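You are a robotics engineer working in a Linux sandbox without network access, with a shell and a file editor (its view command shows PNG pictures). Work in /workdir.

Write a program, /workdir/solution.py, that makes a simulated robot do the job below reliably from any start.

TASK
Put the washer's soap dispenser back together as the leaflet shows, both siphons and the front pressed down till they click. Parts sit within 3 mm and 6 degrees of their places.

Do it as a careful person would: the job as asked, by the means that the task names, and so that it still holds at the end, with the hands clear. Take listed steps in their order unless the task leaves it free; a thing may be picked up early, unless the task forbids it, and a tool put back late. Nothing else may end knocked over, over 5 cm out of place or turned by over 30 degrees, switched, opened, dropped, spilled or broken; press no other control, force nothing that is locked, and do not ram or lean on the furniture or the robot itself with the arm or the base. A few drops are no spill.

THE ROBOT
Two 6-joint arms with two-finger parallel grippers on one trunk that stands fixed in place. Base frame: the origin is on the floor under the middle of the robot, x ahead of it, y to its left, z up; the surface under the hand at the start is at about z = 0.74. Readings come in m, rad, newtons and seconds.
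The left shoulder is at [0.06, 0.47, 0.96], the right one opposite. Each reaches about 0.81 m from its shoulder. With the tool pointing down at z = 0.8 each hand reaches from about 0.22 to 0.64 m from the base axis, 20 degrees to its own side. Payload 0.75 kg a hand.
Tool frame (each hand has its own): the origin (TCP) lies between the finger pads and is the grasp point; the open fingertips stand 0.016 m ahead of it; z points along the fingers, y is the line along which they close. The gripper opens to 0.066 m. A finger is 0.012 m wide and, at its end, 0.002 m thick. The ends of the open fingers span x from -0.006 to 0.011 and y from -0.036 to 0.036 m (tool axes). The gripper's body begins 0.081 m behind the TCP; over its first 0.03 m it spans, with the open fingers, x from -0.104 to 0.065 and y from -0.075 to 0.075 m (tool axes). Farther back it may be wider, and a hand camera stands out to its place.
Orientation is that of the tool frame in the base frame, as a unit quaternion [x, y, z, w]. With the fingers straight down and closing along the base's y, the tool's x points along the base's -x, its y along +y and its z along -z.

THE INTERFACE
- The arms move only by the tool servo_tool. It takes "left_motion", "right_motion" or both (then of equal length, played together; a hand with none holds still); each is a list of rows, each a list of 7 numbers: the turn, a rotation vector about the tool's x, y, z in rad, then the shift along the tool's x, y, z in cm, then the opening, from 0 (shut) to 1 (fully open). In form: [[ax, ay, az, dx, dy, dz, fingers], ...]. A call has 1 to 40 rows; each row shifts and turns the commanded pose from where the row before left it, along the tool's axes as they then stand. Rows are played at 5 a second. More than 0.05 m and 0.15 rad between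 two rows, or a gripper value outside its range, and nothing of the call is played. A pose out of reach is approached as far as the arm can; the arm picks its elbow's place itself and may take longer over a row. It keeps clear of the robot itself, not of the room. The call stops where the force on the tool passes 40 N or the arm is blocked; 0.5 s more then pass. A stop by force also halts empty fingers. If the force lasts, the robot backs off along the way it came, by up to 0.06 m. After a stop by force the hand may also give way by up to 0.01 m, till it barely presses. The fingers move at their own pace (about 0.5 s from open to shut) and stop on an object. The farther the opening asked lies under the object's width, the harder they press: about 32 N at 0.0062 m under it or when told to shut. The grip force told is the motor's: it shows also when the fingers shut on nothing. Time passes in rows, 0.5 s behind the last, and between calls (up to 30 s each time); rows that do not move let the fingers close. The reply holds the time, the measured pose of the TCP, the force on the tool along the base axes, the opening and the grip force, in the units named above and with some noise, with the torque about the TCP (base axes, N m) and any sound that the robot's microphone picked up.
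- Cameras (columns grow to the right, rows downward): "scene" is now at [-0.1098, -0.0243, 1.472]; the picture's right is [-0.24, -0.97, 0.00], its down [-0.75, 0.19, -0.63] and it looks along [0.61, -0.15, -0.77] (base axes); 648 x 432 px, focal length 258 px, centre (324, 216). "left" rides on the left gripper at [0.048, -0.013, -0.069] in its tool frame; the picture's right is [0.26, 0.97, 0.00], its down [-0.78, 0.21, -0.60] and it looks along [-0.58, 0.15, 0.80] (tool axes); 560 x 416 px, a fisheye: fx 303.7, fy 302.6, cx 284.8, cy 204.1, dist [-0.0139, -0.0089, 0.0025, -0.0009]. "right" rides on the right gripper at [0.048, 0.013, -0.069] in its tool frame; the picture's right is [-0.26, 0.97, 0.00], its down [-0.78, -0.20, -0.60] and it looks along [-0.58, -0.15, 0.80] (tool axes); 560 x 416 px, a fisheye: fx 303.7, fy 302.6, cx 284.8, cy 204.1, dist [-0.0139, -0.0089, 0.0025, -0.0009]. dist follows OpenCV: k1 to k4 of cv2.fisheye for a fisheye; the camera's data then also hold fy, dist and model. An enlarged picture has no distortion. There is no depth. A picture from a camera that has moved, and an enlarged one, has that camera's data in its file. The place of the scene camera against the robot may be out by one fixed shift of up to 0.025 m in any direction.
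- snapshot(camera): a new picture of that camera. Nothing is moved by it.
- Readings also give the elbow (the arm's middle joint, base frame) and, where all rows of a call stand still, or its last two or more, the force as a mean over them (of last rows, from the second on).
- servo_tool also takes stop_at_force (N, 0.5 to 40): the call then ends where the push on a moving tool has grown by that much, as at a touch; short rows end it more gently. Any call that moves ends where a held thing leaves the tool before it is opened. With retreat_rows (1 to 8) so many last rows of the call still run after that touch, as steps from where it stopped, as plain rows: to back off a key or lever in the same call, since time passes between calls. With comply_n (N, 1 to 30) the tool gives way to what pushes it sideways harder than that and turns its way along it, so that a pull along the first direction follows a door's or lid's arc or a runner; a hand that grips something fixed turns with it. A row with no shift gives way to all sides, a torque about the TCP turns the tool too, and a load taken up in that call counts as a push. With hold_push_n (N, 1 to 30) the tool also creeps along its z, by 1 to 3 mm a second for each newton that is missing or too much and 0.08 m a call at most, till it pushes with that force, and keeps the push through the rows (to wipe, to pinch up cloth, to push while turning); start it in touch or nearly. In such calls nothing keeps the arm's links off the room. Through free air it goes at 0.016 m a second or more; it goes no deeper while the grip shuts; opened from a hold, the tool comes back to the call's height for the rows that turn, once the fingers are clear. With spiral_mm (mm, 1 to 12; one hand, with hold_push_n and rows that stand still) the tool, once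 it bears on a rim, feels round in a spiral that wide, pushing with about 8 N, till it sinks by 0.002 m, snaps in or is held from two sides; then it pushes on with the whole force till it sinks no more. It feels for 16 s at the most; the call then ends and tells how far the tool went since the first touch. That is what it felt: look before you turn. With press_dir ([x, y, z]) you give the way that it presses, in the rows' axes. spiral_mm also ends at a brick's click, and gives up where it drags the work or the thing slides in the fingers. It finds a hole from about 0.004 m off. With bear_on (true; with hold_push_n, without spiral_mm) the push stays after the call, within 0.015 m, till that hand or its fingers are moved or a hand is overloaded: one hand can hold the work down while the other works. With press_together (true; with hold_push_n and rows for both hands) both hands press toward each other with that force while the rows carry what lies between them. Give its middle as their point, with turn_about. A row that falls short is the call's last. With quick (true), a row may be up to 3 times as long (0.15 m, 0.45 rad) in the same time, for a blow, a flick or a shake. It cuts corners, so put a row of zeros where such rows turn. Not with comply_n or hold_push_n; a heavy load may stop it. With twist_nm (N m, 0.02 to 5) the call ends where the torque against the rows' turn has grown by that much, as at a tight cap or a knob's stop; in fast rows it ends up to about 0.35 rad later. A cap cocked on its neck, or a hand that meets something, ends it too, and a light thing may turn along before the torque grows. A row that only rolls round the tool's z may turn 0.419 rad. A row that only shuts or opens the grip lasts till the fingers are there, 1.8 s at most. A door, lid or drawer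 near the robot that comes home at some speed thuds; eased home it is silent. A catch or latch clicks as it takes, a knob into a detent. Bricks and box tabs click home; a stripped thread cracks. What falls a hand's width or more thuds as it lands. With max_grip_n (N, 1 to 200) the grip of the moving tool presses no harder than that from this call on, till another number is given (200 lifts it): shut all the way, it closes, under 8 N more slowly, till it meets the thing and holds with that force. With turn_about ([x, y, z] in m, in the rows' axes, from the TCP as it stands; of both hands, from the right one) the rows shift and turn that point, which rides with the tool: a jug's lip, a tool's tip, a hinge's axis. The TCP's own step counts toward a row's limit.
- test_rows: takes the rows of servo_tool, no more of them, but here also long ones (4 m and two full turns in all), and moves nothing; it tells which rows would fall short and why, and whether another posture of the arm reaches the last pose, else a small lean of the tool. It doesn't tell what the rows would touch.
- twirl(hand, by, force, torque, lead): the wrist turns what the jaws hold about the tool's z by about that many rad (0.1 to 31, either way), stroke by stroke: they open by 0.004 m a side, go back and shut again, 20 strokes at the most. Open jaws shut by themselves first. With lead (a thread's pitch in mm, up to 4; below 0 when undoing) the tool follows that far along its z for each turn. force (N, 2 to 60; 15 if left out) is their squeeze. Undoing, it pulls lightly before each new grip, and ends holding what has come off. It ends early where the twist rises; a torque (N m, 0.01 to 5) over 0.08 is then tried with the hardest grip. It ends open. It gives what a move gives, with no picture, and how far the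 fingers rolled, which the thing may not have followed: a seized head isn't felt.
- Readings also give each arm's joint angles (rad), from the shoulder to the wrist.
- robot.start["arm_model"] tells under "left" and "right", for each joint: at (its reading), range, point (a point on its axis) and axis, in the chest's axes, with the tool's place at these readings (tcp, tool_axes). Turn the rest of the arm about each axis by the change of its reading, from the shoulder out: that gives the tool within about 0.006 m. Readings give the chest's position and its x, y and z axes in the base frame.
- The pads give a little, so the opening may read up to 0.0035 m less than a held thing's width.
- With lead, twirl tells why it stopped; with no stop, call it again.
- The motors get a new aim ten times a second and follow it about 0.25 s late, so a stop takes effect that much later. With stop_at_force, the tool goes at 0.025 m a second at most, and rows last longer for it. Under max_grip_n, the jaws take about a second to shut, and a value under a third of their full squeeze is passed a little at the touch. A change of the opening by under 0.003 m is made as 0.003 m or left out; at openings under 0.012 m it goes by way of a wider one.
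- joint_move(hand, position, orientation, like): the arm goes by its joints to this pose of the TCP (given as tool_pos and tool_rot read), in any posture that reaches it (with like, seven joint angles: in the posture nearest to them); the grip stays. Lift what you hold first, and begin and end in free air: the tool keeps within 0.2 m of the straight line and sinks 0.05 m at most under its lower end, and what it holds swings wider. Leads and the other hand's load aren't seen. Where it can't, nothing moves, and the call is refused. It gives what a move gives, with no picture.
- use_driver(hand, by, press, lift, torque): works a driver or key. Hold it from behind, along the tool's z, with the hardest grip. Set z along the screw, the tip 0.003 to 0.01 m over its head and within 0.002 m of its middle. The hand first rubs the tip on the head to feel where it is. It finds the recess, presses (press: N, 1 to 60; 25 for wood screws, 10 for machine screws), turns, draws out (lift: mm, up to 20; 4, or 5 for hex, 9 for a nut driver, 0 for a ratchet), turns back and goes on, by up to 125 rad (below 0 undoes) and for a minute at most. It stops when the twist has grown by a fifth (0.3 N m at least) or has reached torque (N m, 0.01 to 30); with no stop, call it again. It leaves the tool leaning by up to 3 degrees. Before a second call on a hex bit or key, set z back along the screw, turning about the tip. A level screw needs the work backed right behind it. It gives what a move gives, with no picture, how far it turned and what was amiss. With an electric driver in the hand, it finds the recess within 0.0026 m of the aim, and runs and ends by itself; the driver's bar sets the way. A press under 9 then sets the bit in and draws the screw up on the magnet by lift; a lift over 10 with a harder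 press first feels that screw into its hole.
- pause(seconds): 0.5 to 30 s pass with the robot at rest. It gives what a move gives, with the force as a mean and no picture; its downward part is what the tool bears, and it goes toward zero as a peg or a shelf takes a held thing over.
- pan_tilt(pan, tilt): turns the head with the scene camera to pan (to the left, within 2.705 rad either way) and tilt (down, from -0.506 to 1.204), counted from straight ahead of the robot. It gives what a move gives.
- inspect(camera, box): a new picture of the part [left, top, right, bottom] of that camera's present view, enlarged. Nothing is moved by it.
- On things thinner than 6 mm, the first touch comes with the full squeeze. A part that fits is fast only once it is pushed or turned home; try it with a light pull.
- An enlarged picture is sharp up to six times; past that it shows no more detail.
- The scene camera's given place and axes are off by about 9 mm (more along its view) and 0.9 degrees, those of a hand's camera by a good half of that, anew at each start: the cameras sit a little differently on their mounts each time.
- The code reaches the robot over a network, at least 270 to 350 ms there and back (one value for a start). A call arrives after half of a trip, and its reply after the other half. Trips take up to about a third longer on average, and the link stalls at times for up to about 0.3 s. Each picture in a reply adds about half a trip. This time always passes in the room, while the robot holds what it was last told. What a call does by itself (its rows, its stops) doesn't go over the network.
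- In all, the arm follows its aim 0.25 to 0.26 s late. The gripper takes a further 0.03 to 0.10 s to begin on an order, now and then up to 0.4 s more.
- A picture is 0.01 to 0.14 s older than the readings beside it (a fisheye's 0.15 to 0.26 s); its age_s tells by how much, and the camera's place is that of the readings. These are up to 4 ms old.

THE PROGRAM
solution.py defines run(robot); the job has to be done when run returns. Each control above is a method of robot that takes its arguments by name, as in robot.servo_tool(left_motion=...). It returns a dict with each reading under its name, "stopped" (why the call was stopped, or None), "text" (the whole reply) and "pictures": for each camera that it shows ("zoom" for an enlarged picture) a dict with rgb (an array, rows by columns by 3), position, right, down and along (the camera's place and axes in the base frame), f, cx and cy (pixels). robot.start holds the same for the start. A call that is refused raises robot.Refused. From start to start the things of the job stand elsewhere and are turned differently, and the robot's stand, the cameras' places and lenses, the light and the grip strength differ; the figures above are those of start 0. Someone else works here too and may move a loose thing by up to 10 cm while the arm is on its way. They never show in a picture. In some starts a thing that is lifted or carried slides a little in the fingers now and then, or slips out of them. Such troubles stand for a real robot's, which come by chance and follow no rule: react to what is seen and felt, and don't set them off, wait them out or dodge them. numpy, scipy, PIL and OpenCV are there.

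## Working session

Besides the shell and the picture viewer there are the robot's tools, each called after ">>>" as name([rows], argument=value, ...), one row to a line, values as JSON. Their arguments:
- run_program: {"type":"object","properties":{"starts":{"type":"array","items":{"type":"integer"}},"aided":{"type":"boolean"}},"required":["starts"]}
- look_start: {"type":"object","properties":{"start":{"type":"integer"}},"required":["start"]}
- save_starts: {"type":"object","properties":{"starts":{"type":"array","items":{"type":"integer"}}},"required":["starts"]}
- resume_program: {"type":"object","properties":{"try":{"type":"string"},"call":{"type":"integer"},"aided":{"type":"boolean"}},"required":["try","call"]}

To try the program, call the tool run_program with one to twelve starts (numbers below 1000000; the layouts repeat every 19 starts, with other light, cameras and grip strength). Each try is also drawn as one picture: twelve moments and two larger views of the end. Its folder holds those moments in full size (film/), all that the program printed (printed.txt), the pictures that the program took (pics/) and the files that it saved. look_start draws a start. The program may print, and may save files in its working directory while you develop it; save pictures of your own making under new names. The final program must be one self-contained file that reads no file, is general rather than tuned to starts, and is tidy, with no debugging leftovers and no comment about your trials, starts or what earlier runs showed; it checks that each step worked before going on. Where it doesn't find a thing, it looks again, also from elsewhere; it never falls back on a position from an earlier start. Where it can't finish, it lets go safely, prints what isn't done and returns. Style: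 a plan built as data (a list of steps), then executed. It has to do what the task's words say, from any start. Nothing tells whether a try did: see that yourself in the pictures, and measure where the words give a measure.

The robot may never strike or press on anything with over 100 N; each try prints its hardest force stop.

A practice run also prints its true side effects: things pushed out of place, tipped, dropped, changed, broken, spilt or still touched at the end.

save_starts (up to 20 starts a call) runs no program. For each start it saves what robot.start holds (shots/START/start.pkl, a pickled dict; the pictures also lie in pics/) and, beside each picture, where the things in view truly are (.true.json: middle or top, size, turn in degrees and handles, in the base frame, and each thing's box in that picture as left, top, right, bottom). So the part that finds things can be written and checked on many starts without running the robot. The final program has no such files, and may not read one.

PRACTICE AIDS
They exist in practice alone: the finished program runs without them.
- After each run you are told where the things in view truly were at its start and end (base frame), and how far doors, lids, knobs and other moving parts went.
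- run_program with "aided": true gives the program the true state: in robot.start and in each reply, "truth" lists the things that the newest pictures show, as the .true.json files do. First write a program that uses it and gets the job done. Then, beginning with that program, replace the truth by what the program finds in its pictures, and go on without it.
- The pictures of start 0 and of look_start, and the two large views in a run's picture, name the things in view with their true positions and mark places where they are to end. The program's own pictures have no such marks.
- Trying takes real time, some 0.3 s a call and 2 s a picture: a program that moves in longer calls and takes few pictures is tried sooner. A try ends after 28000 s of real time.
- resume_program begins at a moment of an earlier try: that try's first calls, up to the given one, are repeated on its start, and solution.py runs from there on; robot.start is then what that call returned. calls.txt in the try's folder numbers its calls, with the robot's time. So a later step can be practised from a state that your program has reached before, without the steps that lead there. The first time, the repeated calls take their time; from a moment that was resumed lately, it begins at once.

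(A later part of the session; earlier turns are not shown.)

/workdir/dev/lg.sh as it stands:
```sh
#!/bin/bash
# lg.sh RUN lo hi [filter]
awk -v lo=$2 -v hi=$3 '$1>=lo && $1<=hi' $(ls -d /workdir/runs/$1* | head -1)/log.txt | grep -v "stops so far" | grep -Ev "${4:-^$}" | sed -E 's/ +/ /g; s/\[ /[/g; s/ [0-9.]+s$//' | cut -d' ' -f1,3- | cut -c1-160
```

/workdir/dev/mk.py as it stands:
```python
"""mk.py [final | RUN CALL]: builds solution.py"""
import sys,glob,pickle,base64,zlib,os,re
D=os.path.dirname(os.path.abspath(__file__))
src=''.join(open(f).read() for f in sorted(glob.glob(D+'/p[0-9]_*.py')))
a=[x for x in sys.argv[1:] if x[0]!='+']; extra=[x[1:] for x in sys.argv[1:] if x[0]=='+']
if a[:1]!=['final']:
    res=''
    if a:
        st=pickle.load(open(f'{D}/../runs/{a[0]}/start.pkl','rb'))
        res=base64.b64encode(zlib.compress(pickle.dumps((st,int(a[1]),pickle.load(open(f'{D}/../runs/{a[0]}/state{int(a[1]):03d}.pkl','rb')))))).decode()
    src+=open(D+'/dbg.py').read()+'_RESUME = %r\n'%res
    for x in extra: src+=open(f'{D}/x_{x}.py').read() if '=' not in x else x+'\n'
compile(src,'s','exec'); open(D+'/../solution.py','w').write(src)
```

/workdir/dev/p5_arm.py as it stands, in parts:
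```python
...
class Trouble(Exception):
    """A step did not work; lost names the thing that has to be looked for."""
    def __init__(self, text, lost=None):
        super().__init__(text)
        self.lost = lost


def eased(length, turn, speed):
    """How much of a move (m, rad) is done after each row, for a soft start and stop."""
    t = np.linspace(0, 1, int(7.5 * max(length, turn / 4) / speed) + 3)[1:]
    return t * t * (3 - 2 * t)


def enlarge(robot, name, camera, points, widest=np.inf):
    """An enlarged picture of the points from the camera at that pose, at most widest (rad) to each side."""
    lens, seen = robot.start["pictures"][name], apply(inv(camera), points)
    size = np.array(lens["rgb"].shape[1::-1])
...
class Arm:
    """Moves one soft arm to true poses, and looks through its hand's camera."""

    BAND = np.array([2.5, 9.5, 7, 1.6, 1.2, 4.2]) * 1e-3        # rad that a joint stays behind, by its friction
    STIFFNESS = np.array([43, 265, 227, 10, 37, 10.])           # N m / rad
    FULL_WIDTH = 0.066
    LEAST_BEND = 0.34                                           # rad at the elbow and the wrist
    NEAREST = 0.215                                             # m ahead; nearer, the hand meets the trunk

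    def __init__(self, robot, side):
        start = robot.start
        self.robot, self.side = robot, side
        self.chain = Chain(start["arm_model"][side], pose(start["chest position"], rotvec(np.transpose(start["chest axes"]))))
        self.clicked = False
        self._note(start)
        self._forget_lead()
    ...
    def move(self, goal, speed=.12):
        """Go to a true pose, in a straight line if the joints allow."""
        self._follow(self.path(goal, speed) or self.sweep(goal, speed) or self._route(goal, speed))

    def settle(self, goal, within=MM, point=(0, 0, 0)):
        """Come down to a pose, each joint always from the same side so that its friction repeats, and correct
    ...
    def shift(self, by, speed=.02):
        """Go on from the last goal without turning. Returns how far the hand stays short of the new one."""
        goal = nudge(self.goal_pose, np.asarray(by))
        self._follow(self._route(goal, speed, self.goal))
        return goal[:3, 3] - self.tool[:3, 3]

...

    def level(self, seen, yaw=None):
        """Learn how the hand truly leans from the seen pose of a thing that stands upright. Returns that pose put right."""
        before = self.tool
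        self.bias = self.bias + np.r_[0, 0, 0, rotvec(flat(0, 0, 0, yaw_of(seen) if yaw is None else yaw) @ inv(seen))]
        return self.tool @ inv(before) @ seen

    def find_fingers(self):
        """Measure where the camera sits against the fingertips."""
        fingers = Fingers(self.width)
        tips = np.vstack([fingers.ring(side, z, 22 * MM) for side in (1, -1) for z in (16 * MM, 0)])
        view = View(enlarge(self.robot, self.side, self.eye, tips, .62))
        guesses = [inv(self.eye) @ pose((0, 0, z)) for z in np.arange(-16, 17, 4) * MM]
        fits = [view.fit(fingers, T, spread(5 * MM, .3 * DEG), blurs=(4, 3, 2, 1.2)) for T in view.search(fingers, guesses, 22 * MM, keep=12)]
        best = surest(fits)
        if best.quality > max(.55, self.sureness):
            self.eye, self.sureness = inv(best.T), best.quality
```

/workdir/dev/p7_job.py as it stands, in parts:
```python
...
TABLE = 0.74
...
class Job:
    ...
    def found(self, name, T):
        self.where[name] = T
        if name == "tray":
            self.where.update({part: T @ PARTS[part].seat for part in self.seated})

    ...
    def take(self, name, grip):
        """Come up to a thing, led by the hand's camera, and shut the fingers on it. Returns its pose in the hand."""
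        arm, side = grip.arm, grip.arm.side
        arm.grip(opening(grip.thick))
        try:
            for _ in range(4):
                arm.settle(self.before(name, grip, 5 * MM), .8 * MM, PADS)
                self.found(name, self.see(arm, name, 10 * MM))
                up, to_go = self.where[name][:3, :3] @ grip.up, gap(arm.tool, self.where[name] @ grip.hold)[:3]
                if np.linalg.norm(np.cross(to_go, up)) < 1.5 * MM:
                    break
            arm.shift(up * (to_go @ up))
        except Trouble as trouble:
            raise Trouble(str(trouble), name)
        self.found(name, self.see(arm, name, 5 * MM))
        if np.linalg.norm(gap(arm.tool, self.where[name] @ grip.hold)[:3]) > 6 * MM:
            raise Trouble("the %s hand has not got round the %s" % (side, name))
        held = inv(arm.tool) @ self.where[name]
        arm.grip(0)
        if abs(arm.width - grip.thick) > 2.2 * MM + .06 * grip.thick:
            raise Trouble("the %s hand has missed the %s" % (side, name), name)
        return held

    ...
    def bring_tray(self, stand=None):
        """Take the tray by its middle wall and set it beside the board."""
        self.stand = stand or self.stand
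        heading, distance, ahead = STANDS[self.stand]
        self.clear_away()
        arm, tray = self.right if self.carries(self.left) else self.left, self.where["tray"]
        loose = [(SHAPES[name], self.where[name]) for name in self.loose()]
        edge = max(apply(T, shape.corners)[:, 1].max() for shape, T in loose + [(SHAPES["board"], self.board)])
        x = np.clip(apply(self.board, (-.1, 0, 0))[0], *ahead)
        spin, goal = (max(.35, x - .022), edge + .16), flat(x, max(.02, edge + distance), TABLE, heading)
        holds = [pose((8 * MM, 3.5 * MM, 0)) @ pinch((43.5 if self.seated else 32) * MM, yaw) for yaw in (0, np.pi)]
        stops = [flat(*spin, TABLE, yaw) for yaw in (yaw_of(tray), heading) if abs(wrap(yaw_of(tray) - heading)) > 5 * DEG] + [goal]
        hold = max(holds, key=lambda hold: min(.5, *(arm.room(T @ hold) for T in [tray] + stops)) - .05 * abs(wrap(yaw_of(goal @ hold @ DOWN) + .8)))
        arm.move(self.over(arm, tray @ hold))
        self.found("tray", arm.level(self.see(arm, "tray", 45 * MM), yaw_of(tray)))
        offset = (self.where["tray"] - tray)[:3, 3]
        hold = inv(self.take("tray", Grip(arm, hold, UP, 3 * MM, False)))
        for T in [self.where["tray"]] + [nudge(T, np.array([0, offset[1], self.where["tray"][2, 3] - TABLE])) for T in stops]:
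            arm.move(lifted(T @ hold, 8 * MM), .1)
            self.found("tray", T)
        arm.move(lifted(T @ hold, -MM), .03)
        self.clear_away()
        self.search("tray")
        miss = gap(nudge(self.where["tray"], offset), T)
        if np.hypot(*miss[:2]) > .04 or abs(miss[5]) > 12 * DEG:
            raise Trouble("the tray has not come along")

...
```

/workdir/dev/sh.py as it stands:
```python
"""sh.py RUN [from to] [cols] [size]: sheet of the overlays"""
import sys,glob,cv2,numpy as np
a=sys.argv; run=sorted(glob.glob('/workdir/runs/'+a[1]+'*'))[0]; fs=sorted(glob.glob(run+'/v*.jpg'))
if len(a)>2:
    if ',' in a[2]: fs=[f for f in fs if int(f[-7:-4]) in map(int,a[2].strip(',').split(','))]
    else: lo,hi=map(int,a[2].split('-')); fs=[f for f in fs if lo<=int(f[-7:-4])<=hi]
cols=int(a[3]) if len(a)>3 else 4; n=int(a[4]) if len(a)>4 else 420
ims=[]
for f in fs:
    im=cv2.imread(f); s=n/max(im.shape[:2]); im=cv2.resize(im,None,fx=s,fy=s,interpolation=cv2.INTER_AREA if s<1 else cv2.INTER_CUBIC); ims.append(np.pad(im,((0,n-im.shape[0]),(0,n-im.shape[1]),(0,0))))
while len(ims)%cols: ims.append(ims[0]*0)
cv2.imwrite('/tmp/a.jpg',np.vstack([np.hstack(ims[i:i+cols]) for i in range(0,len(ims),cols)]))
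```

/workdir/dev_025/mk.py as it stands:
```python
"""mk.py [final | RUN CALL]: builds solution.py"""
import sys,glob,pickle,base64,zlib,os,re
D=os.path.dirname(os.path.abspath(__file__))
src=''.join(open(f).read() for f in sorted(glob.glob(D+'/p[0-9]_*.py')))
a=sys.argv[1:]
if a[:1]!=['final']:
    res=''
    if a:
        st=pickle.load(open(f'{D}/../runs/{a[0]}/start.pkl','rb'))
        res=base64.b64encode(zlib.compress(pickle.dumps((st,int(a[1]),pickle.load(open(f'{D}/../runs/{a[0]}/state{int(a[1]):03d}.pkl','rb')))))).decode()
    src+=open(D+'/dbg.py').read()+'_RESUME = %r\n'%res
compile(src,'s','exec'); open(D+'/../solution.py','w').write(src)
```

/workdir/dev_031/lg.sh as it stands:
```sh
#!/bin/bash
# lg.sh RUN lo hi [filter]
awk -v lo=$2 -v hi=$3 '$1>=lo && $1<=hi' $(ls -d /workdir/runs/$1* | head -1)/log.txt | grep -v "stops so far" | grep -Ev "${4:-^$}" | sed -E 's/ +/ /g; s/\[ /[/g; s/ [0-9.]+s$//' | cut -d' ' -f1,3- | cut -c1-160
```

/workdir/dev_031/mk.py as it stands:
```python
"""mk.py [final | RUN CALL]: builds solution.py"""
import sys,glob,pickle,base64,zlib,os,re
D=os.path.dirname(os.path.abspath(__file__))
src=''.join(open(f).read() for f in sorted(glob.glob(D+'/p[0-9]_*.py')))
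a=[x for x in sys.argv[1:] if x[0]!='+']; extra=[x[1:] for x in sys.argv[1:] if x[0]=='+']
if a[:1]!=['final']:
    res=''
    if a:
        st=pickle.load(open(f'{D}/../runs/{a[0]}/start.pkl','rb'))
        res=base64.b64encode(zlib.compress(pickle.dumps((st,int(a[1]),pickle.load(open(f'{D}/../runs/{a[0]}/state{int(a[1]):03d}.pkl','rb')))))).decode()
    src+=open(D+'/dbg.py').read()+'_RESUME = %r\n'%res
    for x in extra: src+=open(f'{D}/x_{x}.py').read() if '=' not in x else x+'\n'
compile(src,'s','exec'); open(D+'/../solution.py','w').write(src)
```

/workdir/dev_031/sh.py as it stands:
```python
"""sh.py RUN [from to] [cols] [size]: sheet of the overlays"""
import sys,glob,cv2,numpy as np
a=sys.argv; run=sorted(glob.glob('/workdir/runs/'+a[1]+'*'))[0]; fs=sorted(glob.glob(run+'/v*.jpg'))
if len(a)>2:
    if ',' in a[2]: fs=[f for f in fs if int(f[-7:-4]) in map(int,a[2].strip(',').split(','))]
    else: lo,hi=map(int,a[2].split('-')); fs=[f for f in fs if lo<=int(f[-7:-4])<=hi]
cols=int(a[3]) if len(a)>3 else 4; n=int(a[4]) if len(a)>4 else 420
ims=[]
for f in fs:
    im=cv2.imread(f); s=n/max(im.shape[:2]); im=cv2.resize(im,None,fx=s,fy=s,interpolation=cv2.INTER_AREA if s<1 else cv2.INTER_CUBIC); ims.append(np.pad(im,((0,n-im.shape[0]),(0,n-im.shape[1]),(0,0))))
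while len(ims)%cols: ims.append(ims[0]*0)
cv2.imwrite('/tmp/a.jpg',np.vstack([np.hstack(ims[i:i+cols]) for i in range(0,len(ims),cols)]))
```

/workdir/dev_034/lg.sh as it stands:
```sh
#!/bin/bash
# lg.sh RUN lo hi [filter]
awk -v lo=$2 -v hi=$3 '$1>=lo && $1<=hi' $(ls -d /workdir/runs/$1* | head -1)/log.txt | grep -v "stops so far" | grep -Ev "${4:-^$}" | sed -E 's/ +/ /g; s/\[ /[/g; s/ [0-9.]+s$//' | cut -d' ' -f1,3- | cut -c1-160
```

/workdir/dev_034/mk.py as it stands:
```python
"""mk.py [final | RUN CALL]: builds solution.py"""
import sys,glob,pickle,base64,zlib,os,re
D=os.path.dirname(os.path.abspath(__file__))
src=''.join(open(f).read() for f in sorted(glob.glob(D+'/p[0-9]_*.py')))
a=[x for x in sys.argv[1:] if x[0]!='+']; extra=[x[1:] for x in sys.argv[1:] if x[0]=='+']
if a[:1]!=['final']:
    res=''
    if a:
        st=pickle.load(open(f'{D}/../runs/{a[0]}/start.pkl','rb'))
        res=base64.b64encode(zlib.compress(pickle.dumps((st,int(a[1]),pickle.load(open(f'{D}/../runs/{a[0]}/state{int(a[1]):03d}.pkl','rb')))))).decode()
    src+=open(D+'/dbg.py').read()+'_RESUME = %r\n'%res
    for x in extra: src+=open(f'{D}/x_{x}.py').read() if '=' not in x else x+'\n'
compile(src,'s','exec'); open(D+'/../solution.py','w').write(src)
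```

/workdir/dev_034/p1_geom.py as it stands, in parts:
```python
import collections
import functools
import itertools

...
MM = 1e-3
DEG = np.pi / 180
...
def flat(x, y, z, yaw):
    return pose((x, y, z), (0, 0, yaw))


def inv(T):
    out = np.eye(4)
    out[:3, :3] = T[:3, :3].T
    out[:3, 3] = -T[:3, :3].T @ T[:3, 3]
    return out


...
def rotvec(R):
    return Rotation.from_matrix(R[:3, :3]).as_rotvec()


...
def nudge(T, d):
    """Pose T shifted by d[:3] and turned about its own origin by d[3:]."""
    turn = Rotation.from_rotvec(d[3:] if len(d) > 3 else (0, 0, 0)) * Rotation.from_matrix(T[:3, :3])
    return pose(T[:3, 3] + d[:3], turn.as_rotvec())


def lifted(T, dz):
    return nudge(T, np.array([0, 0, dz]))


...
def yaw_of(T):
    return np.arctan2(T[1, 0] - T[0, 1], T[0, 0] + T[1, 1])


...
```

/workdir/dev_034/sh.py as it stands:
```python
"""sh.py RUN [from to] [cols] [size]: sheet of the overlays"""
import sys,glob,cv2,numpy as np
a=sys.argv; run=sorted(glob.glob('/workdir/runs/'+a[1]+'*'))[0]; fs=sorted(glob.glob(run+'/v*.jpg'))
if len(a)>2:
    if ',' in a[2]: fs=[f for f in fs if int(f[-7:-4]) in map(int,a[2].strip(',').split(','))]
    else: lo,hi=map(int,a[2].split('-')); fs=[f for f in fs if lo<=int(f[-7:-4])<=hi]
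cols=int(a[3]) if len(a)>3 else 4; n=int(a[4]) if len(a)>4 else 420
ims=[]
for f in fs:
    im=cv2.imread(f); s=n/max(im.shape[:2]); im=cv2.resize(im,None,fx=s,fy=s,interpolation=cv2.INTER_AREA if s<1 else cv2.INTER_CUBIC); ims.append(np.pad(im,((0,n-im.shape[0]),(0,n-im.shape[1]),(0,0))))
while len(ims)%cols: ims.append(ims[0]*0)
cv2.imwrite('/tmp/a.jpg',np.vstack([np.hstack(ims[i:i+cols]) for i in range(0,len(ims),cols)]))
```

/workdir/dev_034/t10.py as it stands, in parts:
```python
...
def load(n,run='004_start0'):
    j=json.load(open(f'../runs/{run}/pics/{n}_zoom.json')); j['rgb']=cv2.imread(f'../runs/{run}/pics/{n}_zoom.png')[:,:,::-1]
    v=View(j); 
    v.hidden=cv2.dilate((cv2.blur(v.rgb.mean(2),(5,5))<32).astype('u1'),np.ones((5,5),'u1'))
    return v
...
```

```bash
cd /workdir; grep -h "^ *[0-9]* *[0-9]* *> .*passed its limit" runs/0[23]*/log.txt | grep -o "limit at [0-9]* N" | sort -k3 -n | uniq -c
cd dev; python3 - <<'E'
import re
p=open('p5_arm.py').read()
p=p.replace('''        self.lost = lost

''','''        self.lost = lost


@contextlib.contextmanager
def handling(name):
    """After any trouble in here, the thing may have moved and has to be looked for."""
    try:
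        yield
    except Trouble as trouble:
        raise Trouble(str(trouble), name)

''',1)
old=p[p.index('    def level('):p.index('    def find_fingers')]
new='''    def level(self, tray, yaw=None):
        """Learn how the hand truly leans from the tray's seen pose, and from its yaw if that is known. Returns the pose put right."""
        before, turn = self.tool, rotvec(flat(0, 0, 0, yaw_of(tray) if yaw is None else yaw) @ inv(tray))
        if np.linalg.norm(self.bias[3:] + turn) > self.MOST_BIAS:
            raise Trouble("the tray does not stand as it did", "tray")
        self.bias = self.bias + np.r_[0, 0, 0, turn]
        return self.tool @ inv(before) @ tray

'''
p=p.replace(old,new)
p=p.replace('''    NEAREST = 0.215  ''','''    MOST_BIAS = 11 * DEG                                        # between the true and the read turn of the hand
    NEAREST = 0.215  ''')
open('p5_arm.py','w').write(p)
p=open('p1_geom.py').read().replace('import collections\n','import collections\nimport contextlib\n'); open('p1_geom.py','w').write(p)
p=open('p7_job.py').read()
p=p.replace('''        try:
            for _ in range(4):
                arm.settle(self.before''','''        with handling(name):
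            for _ in range(4):
                arm.settle(self.before''')
p=p.replace('''            arm.shift(up * (to_go @ up))
        except Trouble as trouble:
            raise Trouble(str(trouble), name)
''','''            arm.shift(up * (to_go @ up))
''')
p=p.replace('''        for T in [self.where["tray"]] + [nudge(T, np.array([0, offset[1], self.where["tray"][2, 3] - TABLE])) for T in stops]:
            arm.move(lifted(T @ hold, 8 * MM), .1)
            self.found("tray", T)
        arm.move(lifted(T @ hold, -MM), .03)
''','''        with handling("tray"):
            for T in [self.where["tray"]] + [nudge(T, np.array([0, offset[1], self.where["tray"][2, 3] - TABLE])) for T in stops]:
                arm.move(lifted(T @ hold, 8 * MM), .1)
                self.found("tray", T)
            arm.move(lifted(T @ hold, -MM), .03)
''')
open('p7_job.py','w').write(p)
E
python3 mk.py 037_start41 182; grep -n "handling" p*.py
```

```text
      6 limit at 40 N
      3 limit at 44 N
      1 limit at 45 N
p5_arm.py:18:def handling(name):
p7_job.py:324:        with handling(name):
p7_job.py:407:        with handling("tray"):
```

>>> resume_program(try="runs/037_start41", call=182)

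```text
start 41: the program ran to its end; ended at 692 s after 74 calls; force stops 0; side effects: none; picture: runs/038_start41/film.png
truly, at the start (base frame, m): soap dispenser middle [0.393, 0.175, 0.765], turned 146.0 degrees; soap divider middle [0.414, -0.297, 0.778], turned -95.0 degrees; prewash insert middle [0.37, -0.101, 0.778], turned 151.0 degrees; bleach siphon middle [0.393, -0.239, 0.774], turned -100.0 degrees; softener siphon middle [0.464, -0.229, 0.774], turned -95.0 degrees; dispenser front middle [0.406, -0.371, 0.786], turned -95.0 degrees; draining board middle [0.419, -0.24, 0.752], turned -95.0 degrees; network plug middle [0.566, -0.438, 0.746], turned 90.0 degrees; dispenser leaflet middle [0.761, -0.086, 0.873], turned -94.0 degrees; network plug middle [0.566, -0.482, 0.746], turned 90.0 degrees
truly, at the end (base frame, m): soap dispenser middle [0.396, 0.112, 0.765], turned -89.0 degrees; soap divider middle [0.368, 0.132, 0.776], turned 92.0 degrees; prewash insert middle [0.424, 0.191, 0.776], turned -88.0 degrees; bleach siphon middle [0.427, 0.108, 0.775], turned 91.0 degrees; softener siphon middle [0.429, 0.035, 0.775], turned -89.0 degrees; dispenser front middle [0.399, -0.019, 0.78], turned -89.0 degrees; bottom letter boxes door middle [0.547, -0.606, 1.07], turned to 0.0 degrees (shut 0.0, open 105.0); draining board middle [0.419, -0.24, 0.752], turned -95.0 degrees; network plug middle [0.566, -0.438, 0.746], turned 90.0 degrees; third letter boxes door middle [0.547, -0.606, 1.21], turned to 0.0 degrees (shut 0.0, open 105.0); network plug middle [0.566, -0.482, 0.746], turned 90.0 degrees; power plug middle [0.568, -0.582, 0.745], turned 90.0 degrees; teal t-shirt middle [0.63, 0.533, 0.781], its own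 corners (two of the hem, then the upper outer ends) [[0.694, 0.533, 0.746], [0.633, 0.53, 0.746], [0.595, 0.627, 0.746], [0.68, 0.452, 0.746]], the middle of its top edge [0.555, 0.562, 0.751], 18% lying open; blue network lead middle [0.698, -0.46, 0.743]; second letter boxes door middle [0.547, -0.606, 1.35], turned to 0.0 degrees (shut 0.0, open 105.0); black power lead middle [0.698, -0.56, 0.742]
truly, parts that move: bottom letter boxes door turns from 0 (shut) to 105 (open) degrees: 0 at the start, 0 to 0 on the way, 0 at the end; third letter boxes door turns from 0 (shut) to 105 (open) degrees: 0 at the start, 0 to 0 on the way, 0 at the end; second letter boxes door turns from 0 (shut) to 105 (open) degrees: 0 at the start, 0 to 0 on the way, 0 at the end
The dispenser is put together.
```

```bash
cd /workdir/dev; python3 - <<'E'
import pickle
f='/workdir/runs/037_start41/state199.pkl'
s=pickle.load(open(f,'rb')); print(s[0],s[1],s[3]); s[1][0]=(s[1][0][0],'tray'); pickle.dump(s,open(f,'wb'))
E
python3 mk.py 037_start41 199
```

```text
recover [('the left hand was stopped: stopped in row 17 (left hand): the held thing left the tool; the commanded pose is now the measured one', None)] ('bring_tray', 'end on')
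```

>>> resume_program(try="runs/037_start41", call=199)

```text
start 41: the program ran to its end; ended at 781 s after 85 calls; force stops 0; side effects: none; picture: runs/039_start41/film.png
truly, at the start (base frame, m): soap dispenser middle [0.393, 0.175, 0.765], turned 146.0 degrees; soap divider middle [0.414, -0.297, 0.778], turned -95.0 degrees; prewash insert middle [0.37, -0.101, 0.778], turned 151.0 degrees; bleach siphon middle [0.393, -0.239, 0.774], turned -100.0 degrees; softener siphon middle [0.464, -0.229, 0.774], turned -95.0 degrees; dispenser front middle [0.406, -0.371, 0.786], turned -95.0 degrees; draining board middle [0.419, -0.24, 0.752], turned -95.0 degrees; network plug middle [0.566, -0.438, 0.746], turned 90.0 degrees; dispenser leaflet middle [0.761, -0.086, 0.873], turned -94.0 degrees; network plug middle [0.566, -0.482, 0.746], turned 90.0 degrees
truly, at the end (base frame, m): soap dispenser middle [0.394, 0.124, 0.765], turned -90.0 degrees; soap divider middle [0.367, 0.145, 0.776], turned 90.0 degrees; prewash insert middle [0.425, 0.201, 0.776], turned -90.0 degrees; bleach siphon middle [0.425, 0.119, 0.775], turned 89.0 degrees; softener siphon middle [0.424, 0.046, 0.775], turned -90.0 degrees; dispenser front middle [0.393, -0.007, 0.78], turned -90.0 degrees; bottom letter boxes door middle [0.547, -0.606, 1.07], turned to 0.0 degrees (shut 0.0, open 105.0); draining board middle [0.419, -0.24, 0.752], turned -95.0 degrees; network plug middle [0.566, -0.438, 0.746], turned 90.0 degrees; third letter boxes door middle [0.547, -0.606, 1.21], turned to 0.0 degrees (shut 0.0, open 105.0); network plug middle [0.566, -0.482, 0.746], turned 90.0 degrees; power plug middle [0.568, -0.582, 0.745], turned 90.0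 degrees; blue network lead middle [0.698, -0.46, 0.743]; second letter boxes door middle [0.547, -0.606, 1.35], turned to 0.0 degrees (shut 0.0, open 105.0); black power lead middle [0.698, -0.56, 0.742]
truly, parts that move: bottom letter boxes door turns from 0 (shut) to 105 (open) degrees: 0 at the start, 0 to 0 on the way, 0 at the end; third letter boxes door turns from 0 (shut) to 105 (open) degrees: 0 at the start, 0 to 0 on the way, 0 at the end; second letter boxes door turns from 0 (shut) to 105 (open) degrees: 0 at the start, 0 to 0 on the way, 0 at the end
The dispenser is put together.
```

```bash
cd /workdir/dev; python3 mk.py 037_start39 197 +slip '+_TIMES,_ROWS,_SEED=6,(8,110),1' '+TRIES=8'
```

```text
(no output)
```

>>> resume_program(try="runs/037_start39", call=197, aided=true)

```text
start 39: the program ran to its end; ended at 711 s after 63 calls; force stops 0; side effects: none; picture: runs/040_start39/film.png
truly, at the start (base frame, m): soap dispenser middle [0.395, 0.146, 0.765], turned 0.0 degrees; soap divider middle [0.356, -0.314, 0.778], turned -93.0 degrees; prewash insert middle [0.42, -0.096, 0.778], turned 134.0 degrees; bleach siphon middle [0.331, -0.256, 0.774], turned 141.0 degrees; softener siphon middle [0.404, -0.243, 0.774], turned -93.0 degrees; dispenser front middle [0.353, -0.388, 0.786], turned -93.0 degrees; draining board middle [0.359, -0.256, 0.752], turned -93.0 degrees
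truly, at the end (base frame, m): soap dispenser middle [0.363, 0.099, 0.765], turned -90.0 degrees; soap divider middle [0.336, 0.119, 0.776], turned 90.0 degrees; prewash insert middle [0.393, 0.176, 0.776], turned -90.0 degrees; bleach siphon middle [0.394, 0.094, 0.775], turned 90.0 degrees; softener siphon middle [0.395, 0.021, 0.775], turned -90.0 degrees; dispenser front middle [0.345, -0.145, 0.759], turned -51.0 degrees; bottom letter boxes door middle [0.497, -0.656, 1.07], turned to 0.0 degrees (shut 0.0, open 105.0); network plug middle [0.516, -0.488, 0.746], turned 90.0 degrees; draining board middle [0.361, -0.256, 0.752], turned -93.0 degrees; network plug middle [0.516, -0.532, 0.746], turned 90.0 degrees; teal t-shirt middle [0.58, 0.483, 0.781], its own corners (two of the hem, then the upper outer ends) [[0.644, 0.483, 0.746], [0.583, 0.48, 0.746], [0.545, 0.577, 0.746], [0.63, 0.402, 0.746]], the middle of its top edge [0.505, 0.512, 0.751], 18% lying open; third letter boxes door middle [0.497, -0.656, 1.21], turned to 0.0 degrees (shut 0.0, open 105.0); power plug middle [0.518, -0.588, 0.745], turned 90.0 degrees; blue network lead middle [0.648, -0.51, 0.743]; power plug middle [0.518, -0.632, 0.745], turned 90.0 degrees; washing tub middle [0.665, 0.49, 0.777], turned 0.0 degrees
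truly, parts that move: bottom letter boxes door turns from 0 (shut) to 105 (open) degrees: 0 at the start, 0 to 0 on the way, 0 at the end; third letter boxes door turns from 0 (shut) to 105 (open) degrees: 0 at the start, 0 to 0 on the way, 0 at the end
Trouble: dropped
Trouble: no hand can take the front where it lies
Trouble: no hand can take the front where it lies
Trouble: no hand can take the front where it lies
Trouble: no hand can take the front where it lies
Trouble: no hand can take the front where it lies
Trouble: no hand can take the front where it lies
Trouble: no hand can take the front where it lies
Not done: put_in front; clear_away
```

```bash
cd /workdir; grep -E "WILL|DROPPED|SEARCHED|TRUTH|TROUBLE|press " runs/040*/log.txt | grep -v "TROUBLE dropped" | sed -E 's/ +/ /g' | cut -c1-130
```

```text
210 535 WILL DROP at row 96
215 559 DROPPED front (350.3 -124.8 786.9) yaw -89.4 tilt 1.9
223 584 SEARCHED (346.1 -145.3 748.8) yaw 80.6 tilt 91.3
224 584 TRUTH front [ 345. -145. 759.] -51.0 90
224 584 !! TROUBLE no hand can take the front where it lies
229 604 SEARCHED (346.0 -145.4 748.7) yaw 80.6 tilt 91.3
230 604 TRUTH front [ 345. -145. 759.] -51.0 90
230 604 !! TROUBLE no hand can take the front where it lies
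235 624 SEARCHED (346.0 -145.3 748.8) yaw 80.5 tilt 91.3
236 624 TRUTH front [ 345. -145. 759.] -51.0 90
236 624 !! TROUBLE no hand can take the front where it lies
241 644 SEARCHED (345.9 -145.2 748.8) yaw 80.6 tilt 91.4
242 644 TRUTH front [ 345. -145. 759.] -51.0 90
242 644 !! TROUBLE no hand can take the front where it lies
247 664 SEARCHED (345.7 -145.3 748.8) yaw 80.6 tilt 91.3
248 664 TRUTH front [ 345. -145. 759.] -51.0 90
248 664 !! TROUBLE no hand can take the front where it lies
253 685 SEARCHED (345.6 -145.2 748.5) yaw 80.6 tilt 91.2
254 685 TRUTH front [ 345. -145. 759.] -51.0 90
254 685 !! TROUBLE no hand can take the front where it lies
259 705 SEARCHED (345.7 -145.4 748.7) yaw 80.6 tilt 91.3
260 705 TRUTH front [ 345. -145. 759.] -51.0 90
260 705 !! TROUBLE no hand can take the front where it lies
```

```bash
cd /workdir; dev/lg.sh 040 215 224 | cut -c1-140; python3 dev/sh.py 040 215-223 2 800; ls runs/040_start39/pics | head -20
```

```text
215 DROPPED front (350.3 -124.8 786.9) yaw -89.4 tilt 1.9
215 !! TROUBLE dropped
215 == recover
216 grip 0.0 -> 0.0
217 grip 15.0 -> 15.0
218 move (420.0 -380.0 1020.0) yaw 0.0 tilt 0.0 bend 1.61 miss [0.7 -2.4 -4.8] mm [0.6 1.1 0.1] deg
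219 find tray q0.87 m19.2 (353.6 109.1 742.0) yaw -88.9 tilt 0.6 d [7.6 11.3 -1.1] mm [0.1 -0. 0.1] deg
219 find front q0.95 m3.10 (335.1 -175.9 752.6) yaw -99.6 tilt 91.1 scan
219 find front q0.81 m3.09 (347.2 -96.8 758.3) yaw -97.2 tilt 89.0 scan
219 find front q0.73 m0.86 (225.1 -231.6 742.5) yaw 178.3 tilt 2.2 scan
220 grip 66.0 -> 65.7
221 move (367.6 -136.4 954.0) yaw 0.0 tilt 0.0 bend 1.38 miss [0.3 -1.5 -0.5] mm [0.2 0.4 -0.3] deg
223 move (420.0 -380.0 1020.0) yaw 0.0 tilt 0.0 bend 1.62 miss [-0.2 -2.3 -6.8] mm [0.7 1.1 -0.4] deg
223 find tray q0.65 m9.7 (362.8 98.7 744.9) yaw -89.8 tilt 1.4 d [16.8 0.9 1.8] mm [2. 0.7 -0.8] deg
223 find front q0.96 m1.99 (351.8 -105.7 750.7) yaw 81.4 tilt 92.3 scan
223 find front q0.80 m1.90 (351.8 -106.0 759.4) yaw -99.1 tilt 92.5 scan
223 find front q0.58 m1.10 (320.2 -162.4 737.4) yaw 81.3 tilt 1.2 scan
223 second_look 2.57 t91 2.56 t91 2.53 t90 2.53 t90 2.52 t92 2.51 t88 2.46 t91 2.46 t93
223 SEARCHED (346.1 -145.3 748.8) yaw 80.6 tilt 91.3
224 TRUTH front [345. -145. 759.] -51.0 90
224 == put_in front
224 choose None
224 !! TROUBLE no hand can take the front where it lies
224 == recover
239_zoom.json
239_zoom.png
242_zoom.json
242_zoom.png
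248_zoom.json
248_zoom.png
250_zoom.json
250_zoom.png
252_zoom.json
252_zoom.png
263_zoom.json
263_zoom.png
267_right.json
267_right.png
269_scene.json
269_scene.png
270_zoom.json
270_zoom.png
273_right.json
273_right.png
```

View /tmp/a.jpg

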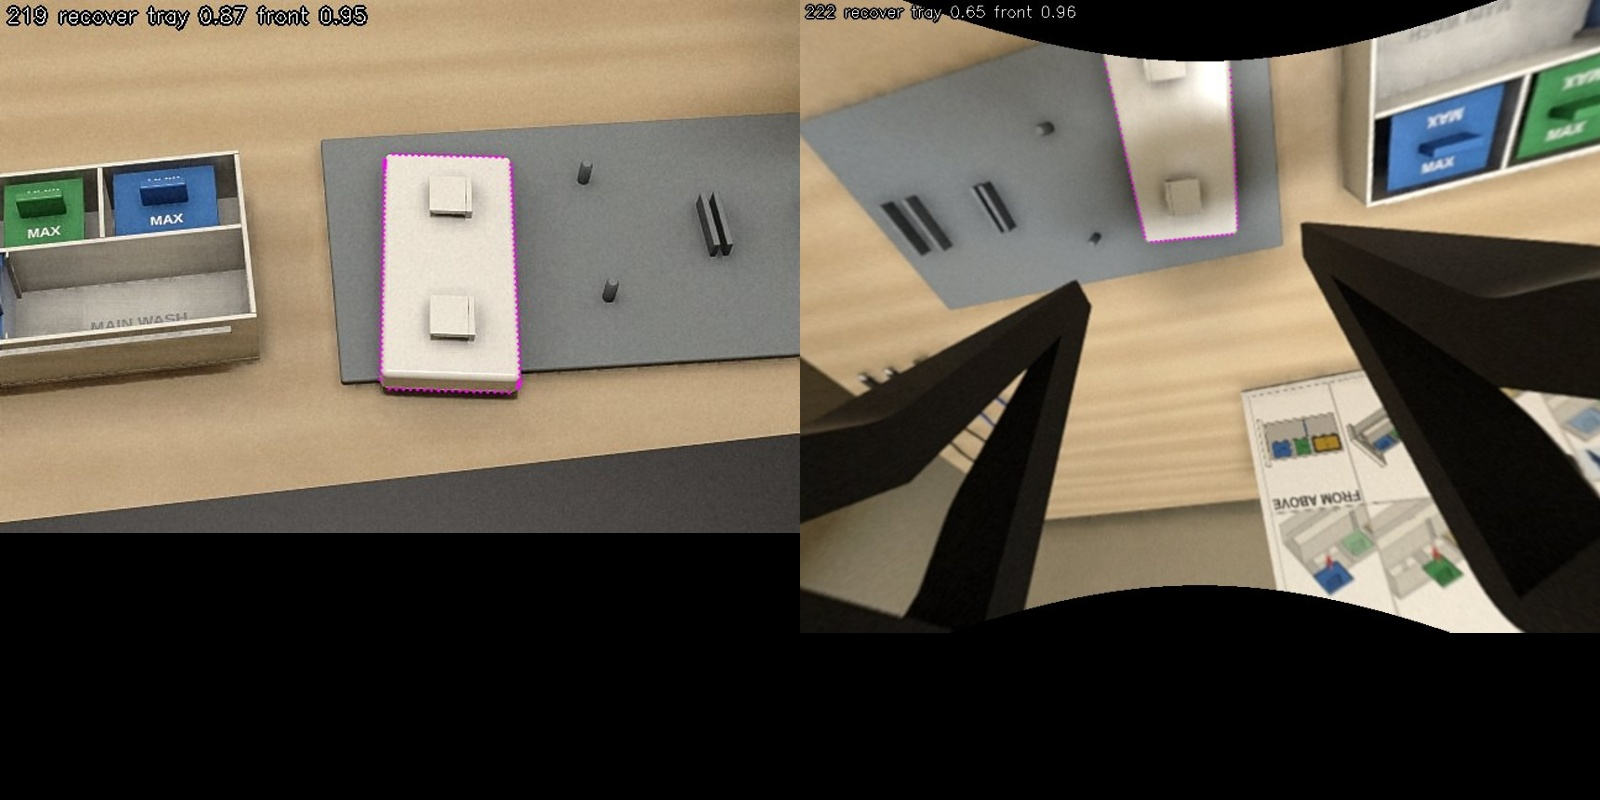

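```bash
cd /workdir; cat dev/lib.py; python3 - <<'E'
import cv2,numpy as np,glob
a=cv2.imread('runs/040_start39/pics/270_zoom.png'); b=cv2.imread('runs/040_start39/pics/273_right.png'); print(a.shape,b.shape)
A=cv2.resize(a[120:420,360:600],None,fx=3,fy=3,interpolation=cv2.INTER_CUBIC); B=cv2.resize(b[0:150,250:390],None,fx=6,fy=6,interpolation=cv2.INTER_CUBIC)
cv2.imwrite('/tmp/a.jpg',np.hstack([A,B]))
E
grep -l "SEARCHED.*tilt \(8\|9\|4\|10\)[0-9]" runs/03[2356]*/log.txt; grep -H "TRUTH front" runs/03[56]*/log.txt | sed -E 's/ +/ /g' | awk '!s[$1 $5 $6 $7 $8]++'
```

```text
import os,pickle
D=os.path.dirname(os.path.abspath(__file__))
for _f in ('p1_geom','p2_shape','p3_view','p4_chain','p5_arm','p6_things','p7_job'): exec(compile(open(f'{D}/{_f}.py').read(),_f,'exec'))
def draw(v,items,s=1.0,gain=None,txt=''):
    im=v.rgb[:,:,::-1]; im=np.clip(im*(gain or 235/np.percentile(im,99)),0,255).astype('u1')
    im=cv2.resize(im,None,fx=s,fy=s,interpolation=cv2.INTER_CUBIC)
    for it in items:
        pl,px,n,sg=v.edges(it[0],it[1],it[2] if len(it)>2 else ())
        for p,g in zip(px,sg): cv2.circle(im,tuple(np.rint(((p+.5)*s-.5)*16).astype(int)),int(16*.9),(0,0,255) if g else (255,0,255),-1,cv2.LINE_AA,4)
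    cv2.putText(im,txt,(5,16),0,.5,(0,0,0),3);cv2.putText(im,txt,(5,16),0,.5,(255,255,255),1)
    return im
def sheet(ims,out,cols=4):
    h=max(i.shape[0] for i in ims);w=max(i.shape[1] for i in ims)
    ims=[np.pad(i,((0,h-i.shape[0]),(0,w-i.shape[1]),(0,0))) for i in ims]
    while len(ims)%cols: ims.append(ims[0]*0)
    cv2.imwrite(out,np.vstack([np.hstack(ims[i:i+cols]) for i in range(0,len(ims),cols)]))
np.set_printoptions(precision=2,suppress=True,linewidth=170)
def fmt(d): return f'{d[:3]*1e3} mm {d[3:]/DEG} deg'
def rd(r,h): return pose(r[h+'_tool_pos'],Rotation.from_quat(r[h+'_tool_rot']).as_rotvec())
def unfish(c,f=450,n=560):
    u,v=np.meshgrid(np.arange(n),np.arange(n)); x=(u+.5-n/2)/f; y=(v+.5-n/2)/f; r=np.hypot(x,y); t=np.arctan(r); k=c['dist']; td=t*(1+k[0]*t**2+k[1]*t**4+k[2]*t**6+k[3]*t**8)
    im=cv2.remap(c['rgb'],(c['cx']-.5+c['f']*td*x/r).astype('f4'),(c['cy']-.5+c['fy']*td*y/r).astype('f4'),cv2.INTER_CUBIC)
    return {**c,'rgb':im,'f':f,'cx':n/2,'cy':n/2}
import json,glob
def views(run):
    """{n: (View, calls, items)} of a run"""
    run=sorted(glob.glob('/workdir/runs/'+run+'*'))[0]; rec=[]
    with open(run+'/views.pkl','rb') as f:
        while True:
            try: rec.append(pickle.load(f))
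            except EOFError: break
    out={}
    for png,f,c,n,tag,cam,hid,calls,items in rec:
        v=View(dict(rgb=cv2.imdecode(png,1),f=f,cx=c[0]+.5,cy=c[1]+.5,right=cam[:3,0],down=cam[:3,1],along=cam[:3,2],position=cam[:3,3])); v.tag=tag
        v.hidden=np.unpackbits(hid)[:v.hidden.size].reshape(v.hidden.shape).copy()
        out[n]=v,[(SHAPES[s],g,a,{**k,**{w:[(SHAPES[o],T) for o,T in k.get(w,())] for w in ('others','riders')}}) for s,g,a,k in calls],[(SHAPES.get(s),T,[(SHAPES[o],U) for o,U in oo],q) for s,T,oo,q in items]
    return out
(432, 648, 3) (416, 560, 3)
runs/032_start2/log.txt
runs/032_start3/log.txt
runs/032_start5/log.txt
runs/032_start7/log.txt
runs/033_start11/log.txt
runs/033_start14/log.txt
runs/033_start8/log.txt
runs/033_start9/log.txt
runs/035_start31/log.txt
runs/035_start32/log.txt
runs/036_start21/log.txt
runs/036_start24/log.txt
runs/036_start30/log.txt
runs/035_start31/log.txt:243 644 TRUTH front [ 359. -252. 771.] 90.0 103
runs/035_start31/log.txt:249 660 TRUTH front [ 359. -252. 771.] 90.0 103
runs/035_start31/log.txt:255 676 TRUTH front [ 359. -252. 771.] 90.0 103
runs/035_start31/log.txt:261 692 TRUTH front [ 359. -252. 771.] 90.0 103
runs/035_start31/log.txt:267 708 TRUTH front [ 359. -252. 771.] 90.0 103
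runs/035_start31/log.txt:273 724 TRUTH front [ 359. -252. 771.] 90.0 103
runs/035_start31/log.txt:279 741 TRUTH front [ 359. -252. 771.] 90.0 103
runs/035_start31/log.txt:285 757 TRUTH front [ 359. -252. 771.] 90.0 103
runs/035_start32/log.txt:244 627 TRUTH front [ 397. -249. 761.] 88.0 101
runs/035_start32/log.txt:250 643 TRUTH front [ 397. -249. 761.] 88.0 101
runs/035_start32/log.txt:256 658 TRUTH front [ 397. -249. 761.] 88.0 101
runs/035_start32/log.txt:262 674 TRUTH front [ 397. -249. 761.] 88.0 101
runs/035_start32/log.txt:268 690 TRUTH front [ 397. -249. 761.] 88.0 101
runs/035_start32/log.txt:274 706 TRUTH front [ 397. -249. 761.] 88.0 101
runs/035_start32/log.txt:280 721 TRUTH front [ 397. -249. 761.] 88.0 101
runs/035_start32/log.txt:286 737 TRUTH front [ 397. -249. 761.] 88.0 101
runs/035_start36/log.txt:266 717 TRUTH front [ 347. -373. 786.] -90.0 0
runs/036_start21/log.txt:232 613 TRUTH front [ 368. -166. 759.] -50.0 90
runs/036_start21/log.txt:238 633 TRUTH front [ 368. -166. 759.] -50.0 90
runs/036_start21/log.txt:244 653 TRUTH front [ 368. -166. 759.] -50.0 90
runs/036_start21/log.txt:250 672 TRUTH front [ 368. -166. 759.] -50.0 90
runs/036_start21/log.txt:256 692 TRUTH front [ 368. -166. 759.] -50.0 90
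runs/036_start21/log.txt:262 711 TRUTH front [ 368. -166. 759.] -50.0 90
runs/036_start21/log.txt:268 730 TRUTH front [ 368. -166. 759.] -50.0 90
runs/036_start24/log.txt:237 629 TRUTH front [375. -15. 780.] -80.0 0
runs/036_start24/log.txt:309 888 TRUTH front [379. -4. 773.] -88.0 42
runs/036_start24/log.txt:354 1062 TRUTH front [379. -4. 773.] -88.0 42
runs/036_start24/log.txt:399 1236 TRUTH front [379. -4. 773.] -88.0 42
runs/036_start24/log.txt:440 1391 TRUTH front [379. -4. 773.] -88.0 42
runs/036_start24/log.txt:485 1566 TRUTH front [379. -4. 773.] -88.0 42
runs/036_start24/log.txt:526 1720 TRUTH front [379. -4. 773.] -88.0 42
runs/036_start30/log.txt:228 609 TRUTH front [364. -32. 780.] -89.0 0
runs/036_start30/log.txt:306 886 TRUTH front [377. -29. 773.] -91.0 42
runs/036_start30/log.txt:351 1054 TRUTH front [377. -29. 773.] -91.0 42
runs/036_start30/log.txt:396 1219 TRUTH front [377. -29. 773.] -91.0 42
runs/036_start30/log.txt:445 1407 TRUTH front [377. -29. 773.] -91.0 42
runs/036_start30/log.txt:490 1574 TRUTH front [377. -29. 773.] -91.0 42
runs/036_start30/log.txt:539 1767 TRUTH front [377. -29. 773.] -91.0 42
```

View /tmp/a.jpg

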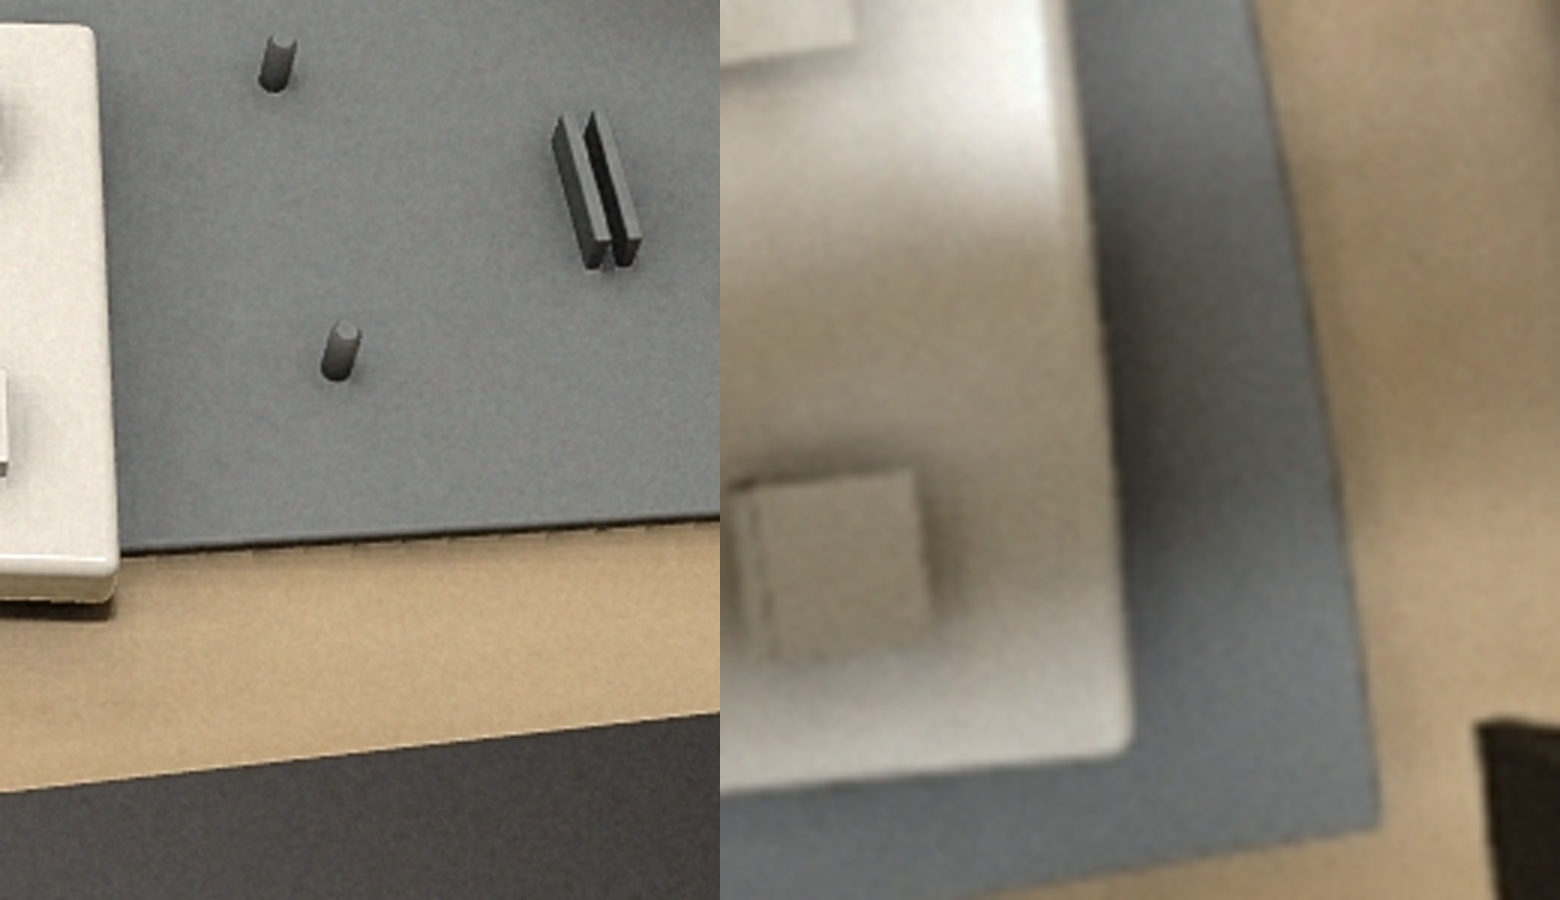

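```bash
cd /workdir; for r in 035_start31 035_start32 036_start21 036_start24 036_start30; do echo "# $r"; grep -E "DROPPED|== recover|SEARCHED|choose|TROUBLE [^d]" runs/$r/log.txt | awk '/DROPPED front/{on=1} on' | sed -E 's/ +/ /g' | cut -c1-130 | head -11 | tail -9; done; ls runs/035_start31/v2[34]*.jpg runs/035_start32/v2[34]*.jpg runs/036_start21/v2[23]*.jpg runs/036_start24/v[23][09]*.jpg runs/036_start30/v[23][09]*.jpg | sed 's/runs.//' | tr '\n' ' '
```

```text
# 035_start31
242 644 SEARCHED (362.1 -240.3 760.0) yaw 77.9 tilt 104.2
243 644 choose None
243 644 !! TROUBLE no hand can take the front where it lies
243 644 == recover
248 660 SEARCHED (361.7 -240.6 760.2) yaw 78.0 tilt 104.2
249 660 choose None
249 660 !! TROUBLE no hand can take the front where it lies
249 660 == recover
254 676 SEARCHED (362.0 -240.6 760.2) yaw 78.0 tilt 104.1
# 035_start32
243 627 SEARCHED (399.2 -248.0 758.2) yaw -91.7 tilt 99.6
244 627 choose None
244 627 !! TROUBLE no hand can take the front where it lies
244 627 == recover
249 643 SEARCHED (398.7 -248.3 758.7) yaw 90.3 tilt 79.2
250 643 choose None
250 643 !! TROUBLE no hand can take the front where it lies
250 643 == recover
255 658 SEARCHED (398.9 -248.1 758.3) yaw 90.2 tilt 80.2
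# 036_start21
231 613 SEARCHED (369.1 -159.5 747.6) yaw 93.5 tilt 91.2
232 613 choose None
232 613 !! TROUBLE no hand can take the front where it lies
232 613 == recover
237 633 SEARCHED (369.9 -159.6 747.9) yaw -87.2 tilt 92.2
238 633 choose None
238 633 !! TROUBLE no hand can take the front where it lies
238 633 == recover
243 653 SEARCHED (369.1 -159.5 747.5) yaw 93.4 tilt 91.0
# 036_start24
236 629 SEARCHED (376.2 -17.9 777.8) yaw -81.3 tilt 1.1
237 629 choose right tab True thick 18.0 hold [ 4. -3.5 75. ] tool (372.7 -22.4 812.7) yaw -171.3 tilt 1.1
261 705 DROPPED front (375.4 -8.8 779.2) yaw -89.6 tilt 0.1
261 705 == recover
308 888 SEARCHED (369.3 1.0 757.0) yaw 87.8 tilt 90.1
309 888 choose None
309 888 !! TROUBLE no hand can take the front where it lies
309 888 == recover
353 1062 SEARCHED (365.8 1.3 758.8) yaw 91.2 tilt 90.4
# 036_start30
227 609 SEARCHED (365.5 -36.1 779.7) yaw -89.6 tilt 0.4
228 609 choose right tab True thick 18.0 hold [ 4. 3.5 75. ] tool (368.8 -40.2 814.7) yaw 0.4 tilt 0.4
251 678 DROPPED front (374.3 -31.7 781.0) yaw -89.7 tilt 0.2
251 678 == recover
305 886 SEARCHED (343.3 -20.4 759.2) yaw -90.1 tilt 89.8
306 886 choose None
306 886 !! TROUBLE no hand can take the front where it lies
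306 886 == recover
350 1054 SEARCHED (321.1 -20.1 758.5) yaw 88.6 tilt 90.1
035_start31/v231.jpg 035_start31/v238.jpg 035_start31/v241.jpg 035_start31/v244.jpg 035_start31/v247.jpg 035_start32/v230.jpg 035_start32/v232.jpg 035_start32/v239.jpg 035_start32/v242.jpg 035_start32/v245.jpg 035_start32/v248.jpg 036_start21/v220.jpg 036_start21/v227.jpg 036_start21/v230.jpg 036_start21/v233.jpg 036_start21/v236.jpg 036_start21/v239.jpg 036_start24/v200.jpg 036_start24/v206.jpg 036_start24/v208.jpg 036_start24/v291.jpg 036_start24/v295.jpg 036_start24/v299.jpg 036_start24/v303.jpg 036_start24/v307.jpg 036_start24/v393.jpg 036_start24/v397.jpg 036_start30/v201.jpg 036_start30/v203.jpg 036_start30/v208.jpg 036_start30/v292.jpg 036_start30/v296.jpg 036_start30/v300.jpg 036_start30/v304.jpg 036_start30/v307.jpg 036_start30/v390.jpg 036_start30/v394.jpg 036_start30/v397.jpg 
```

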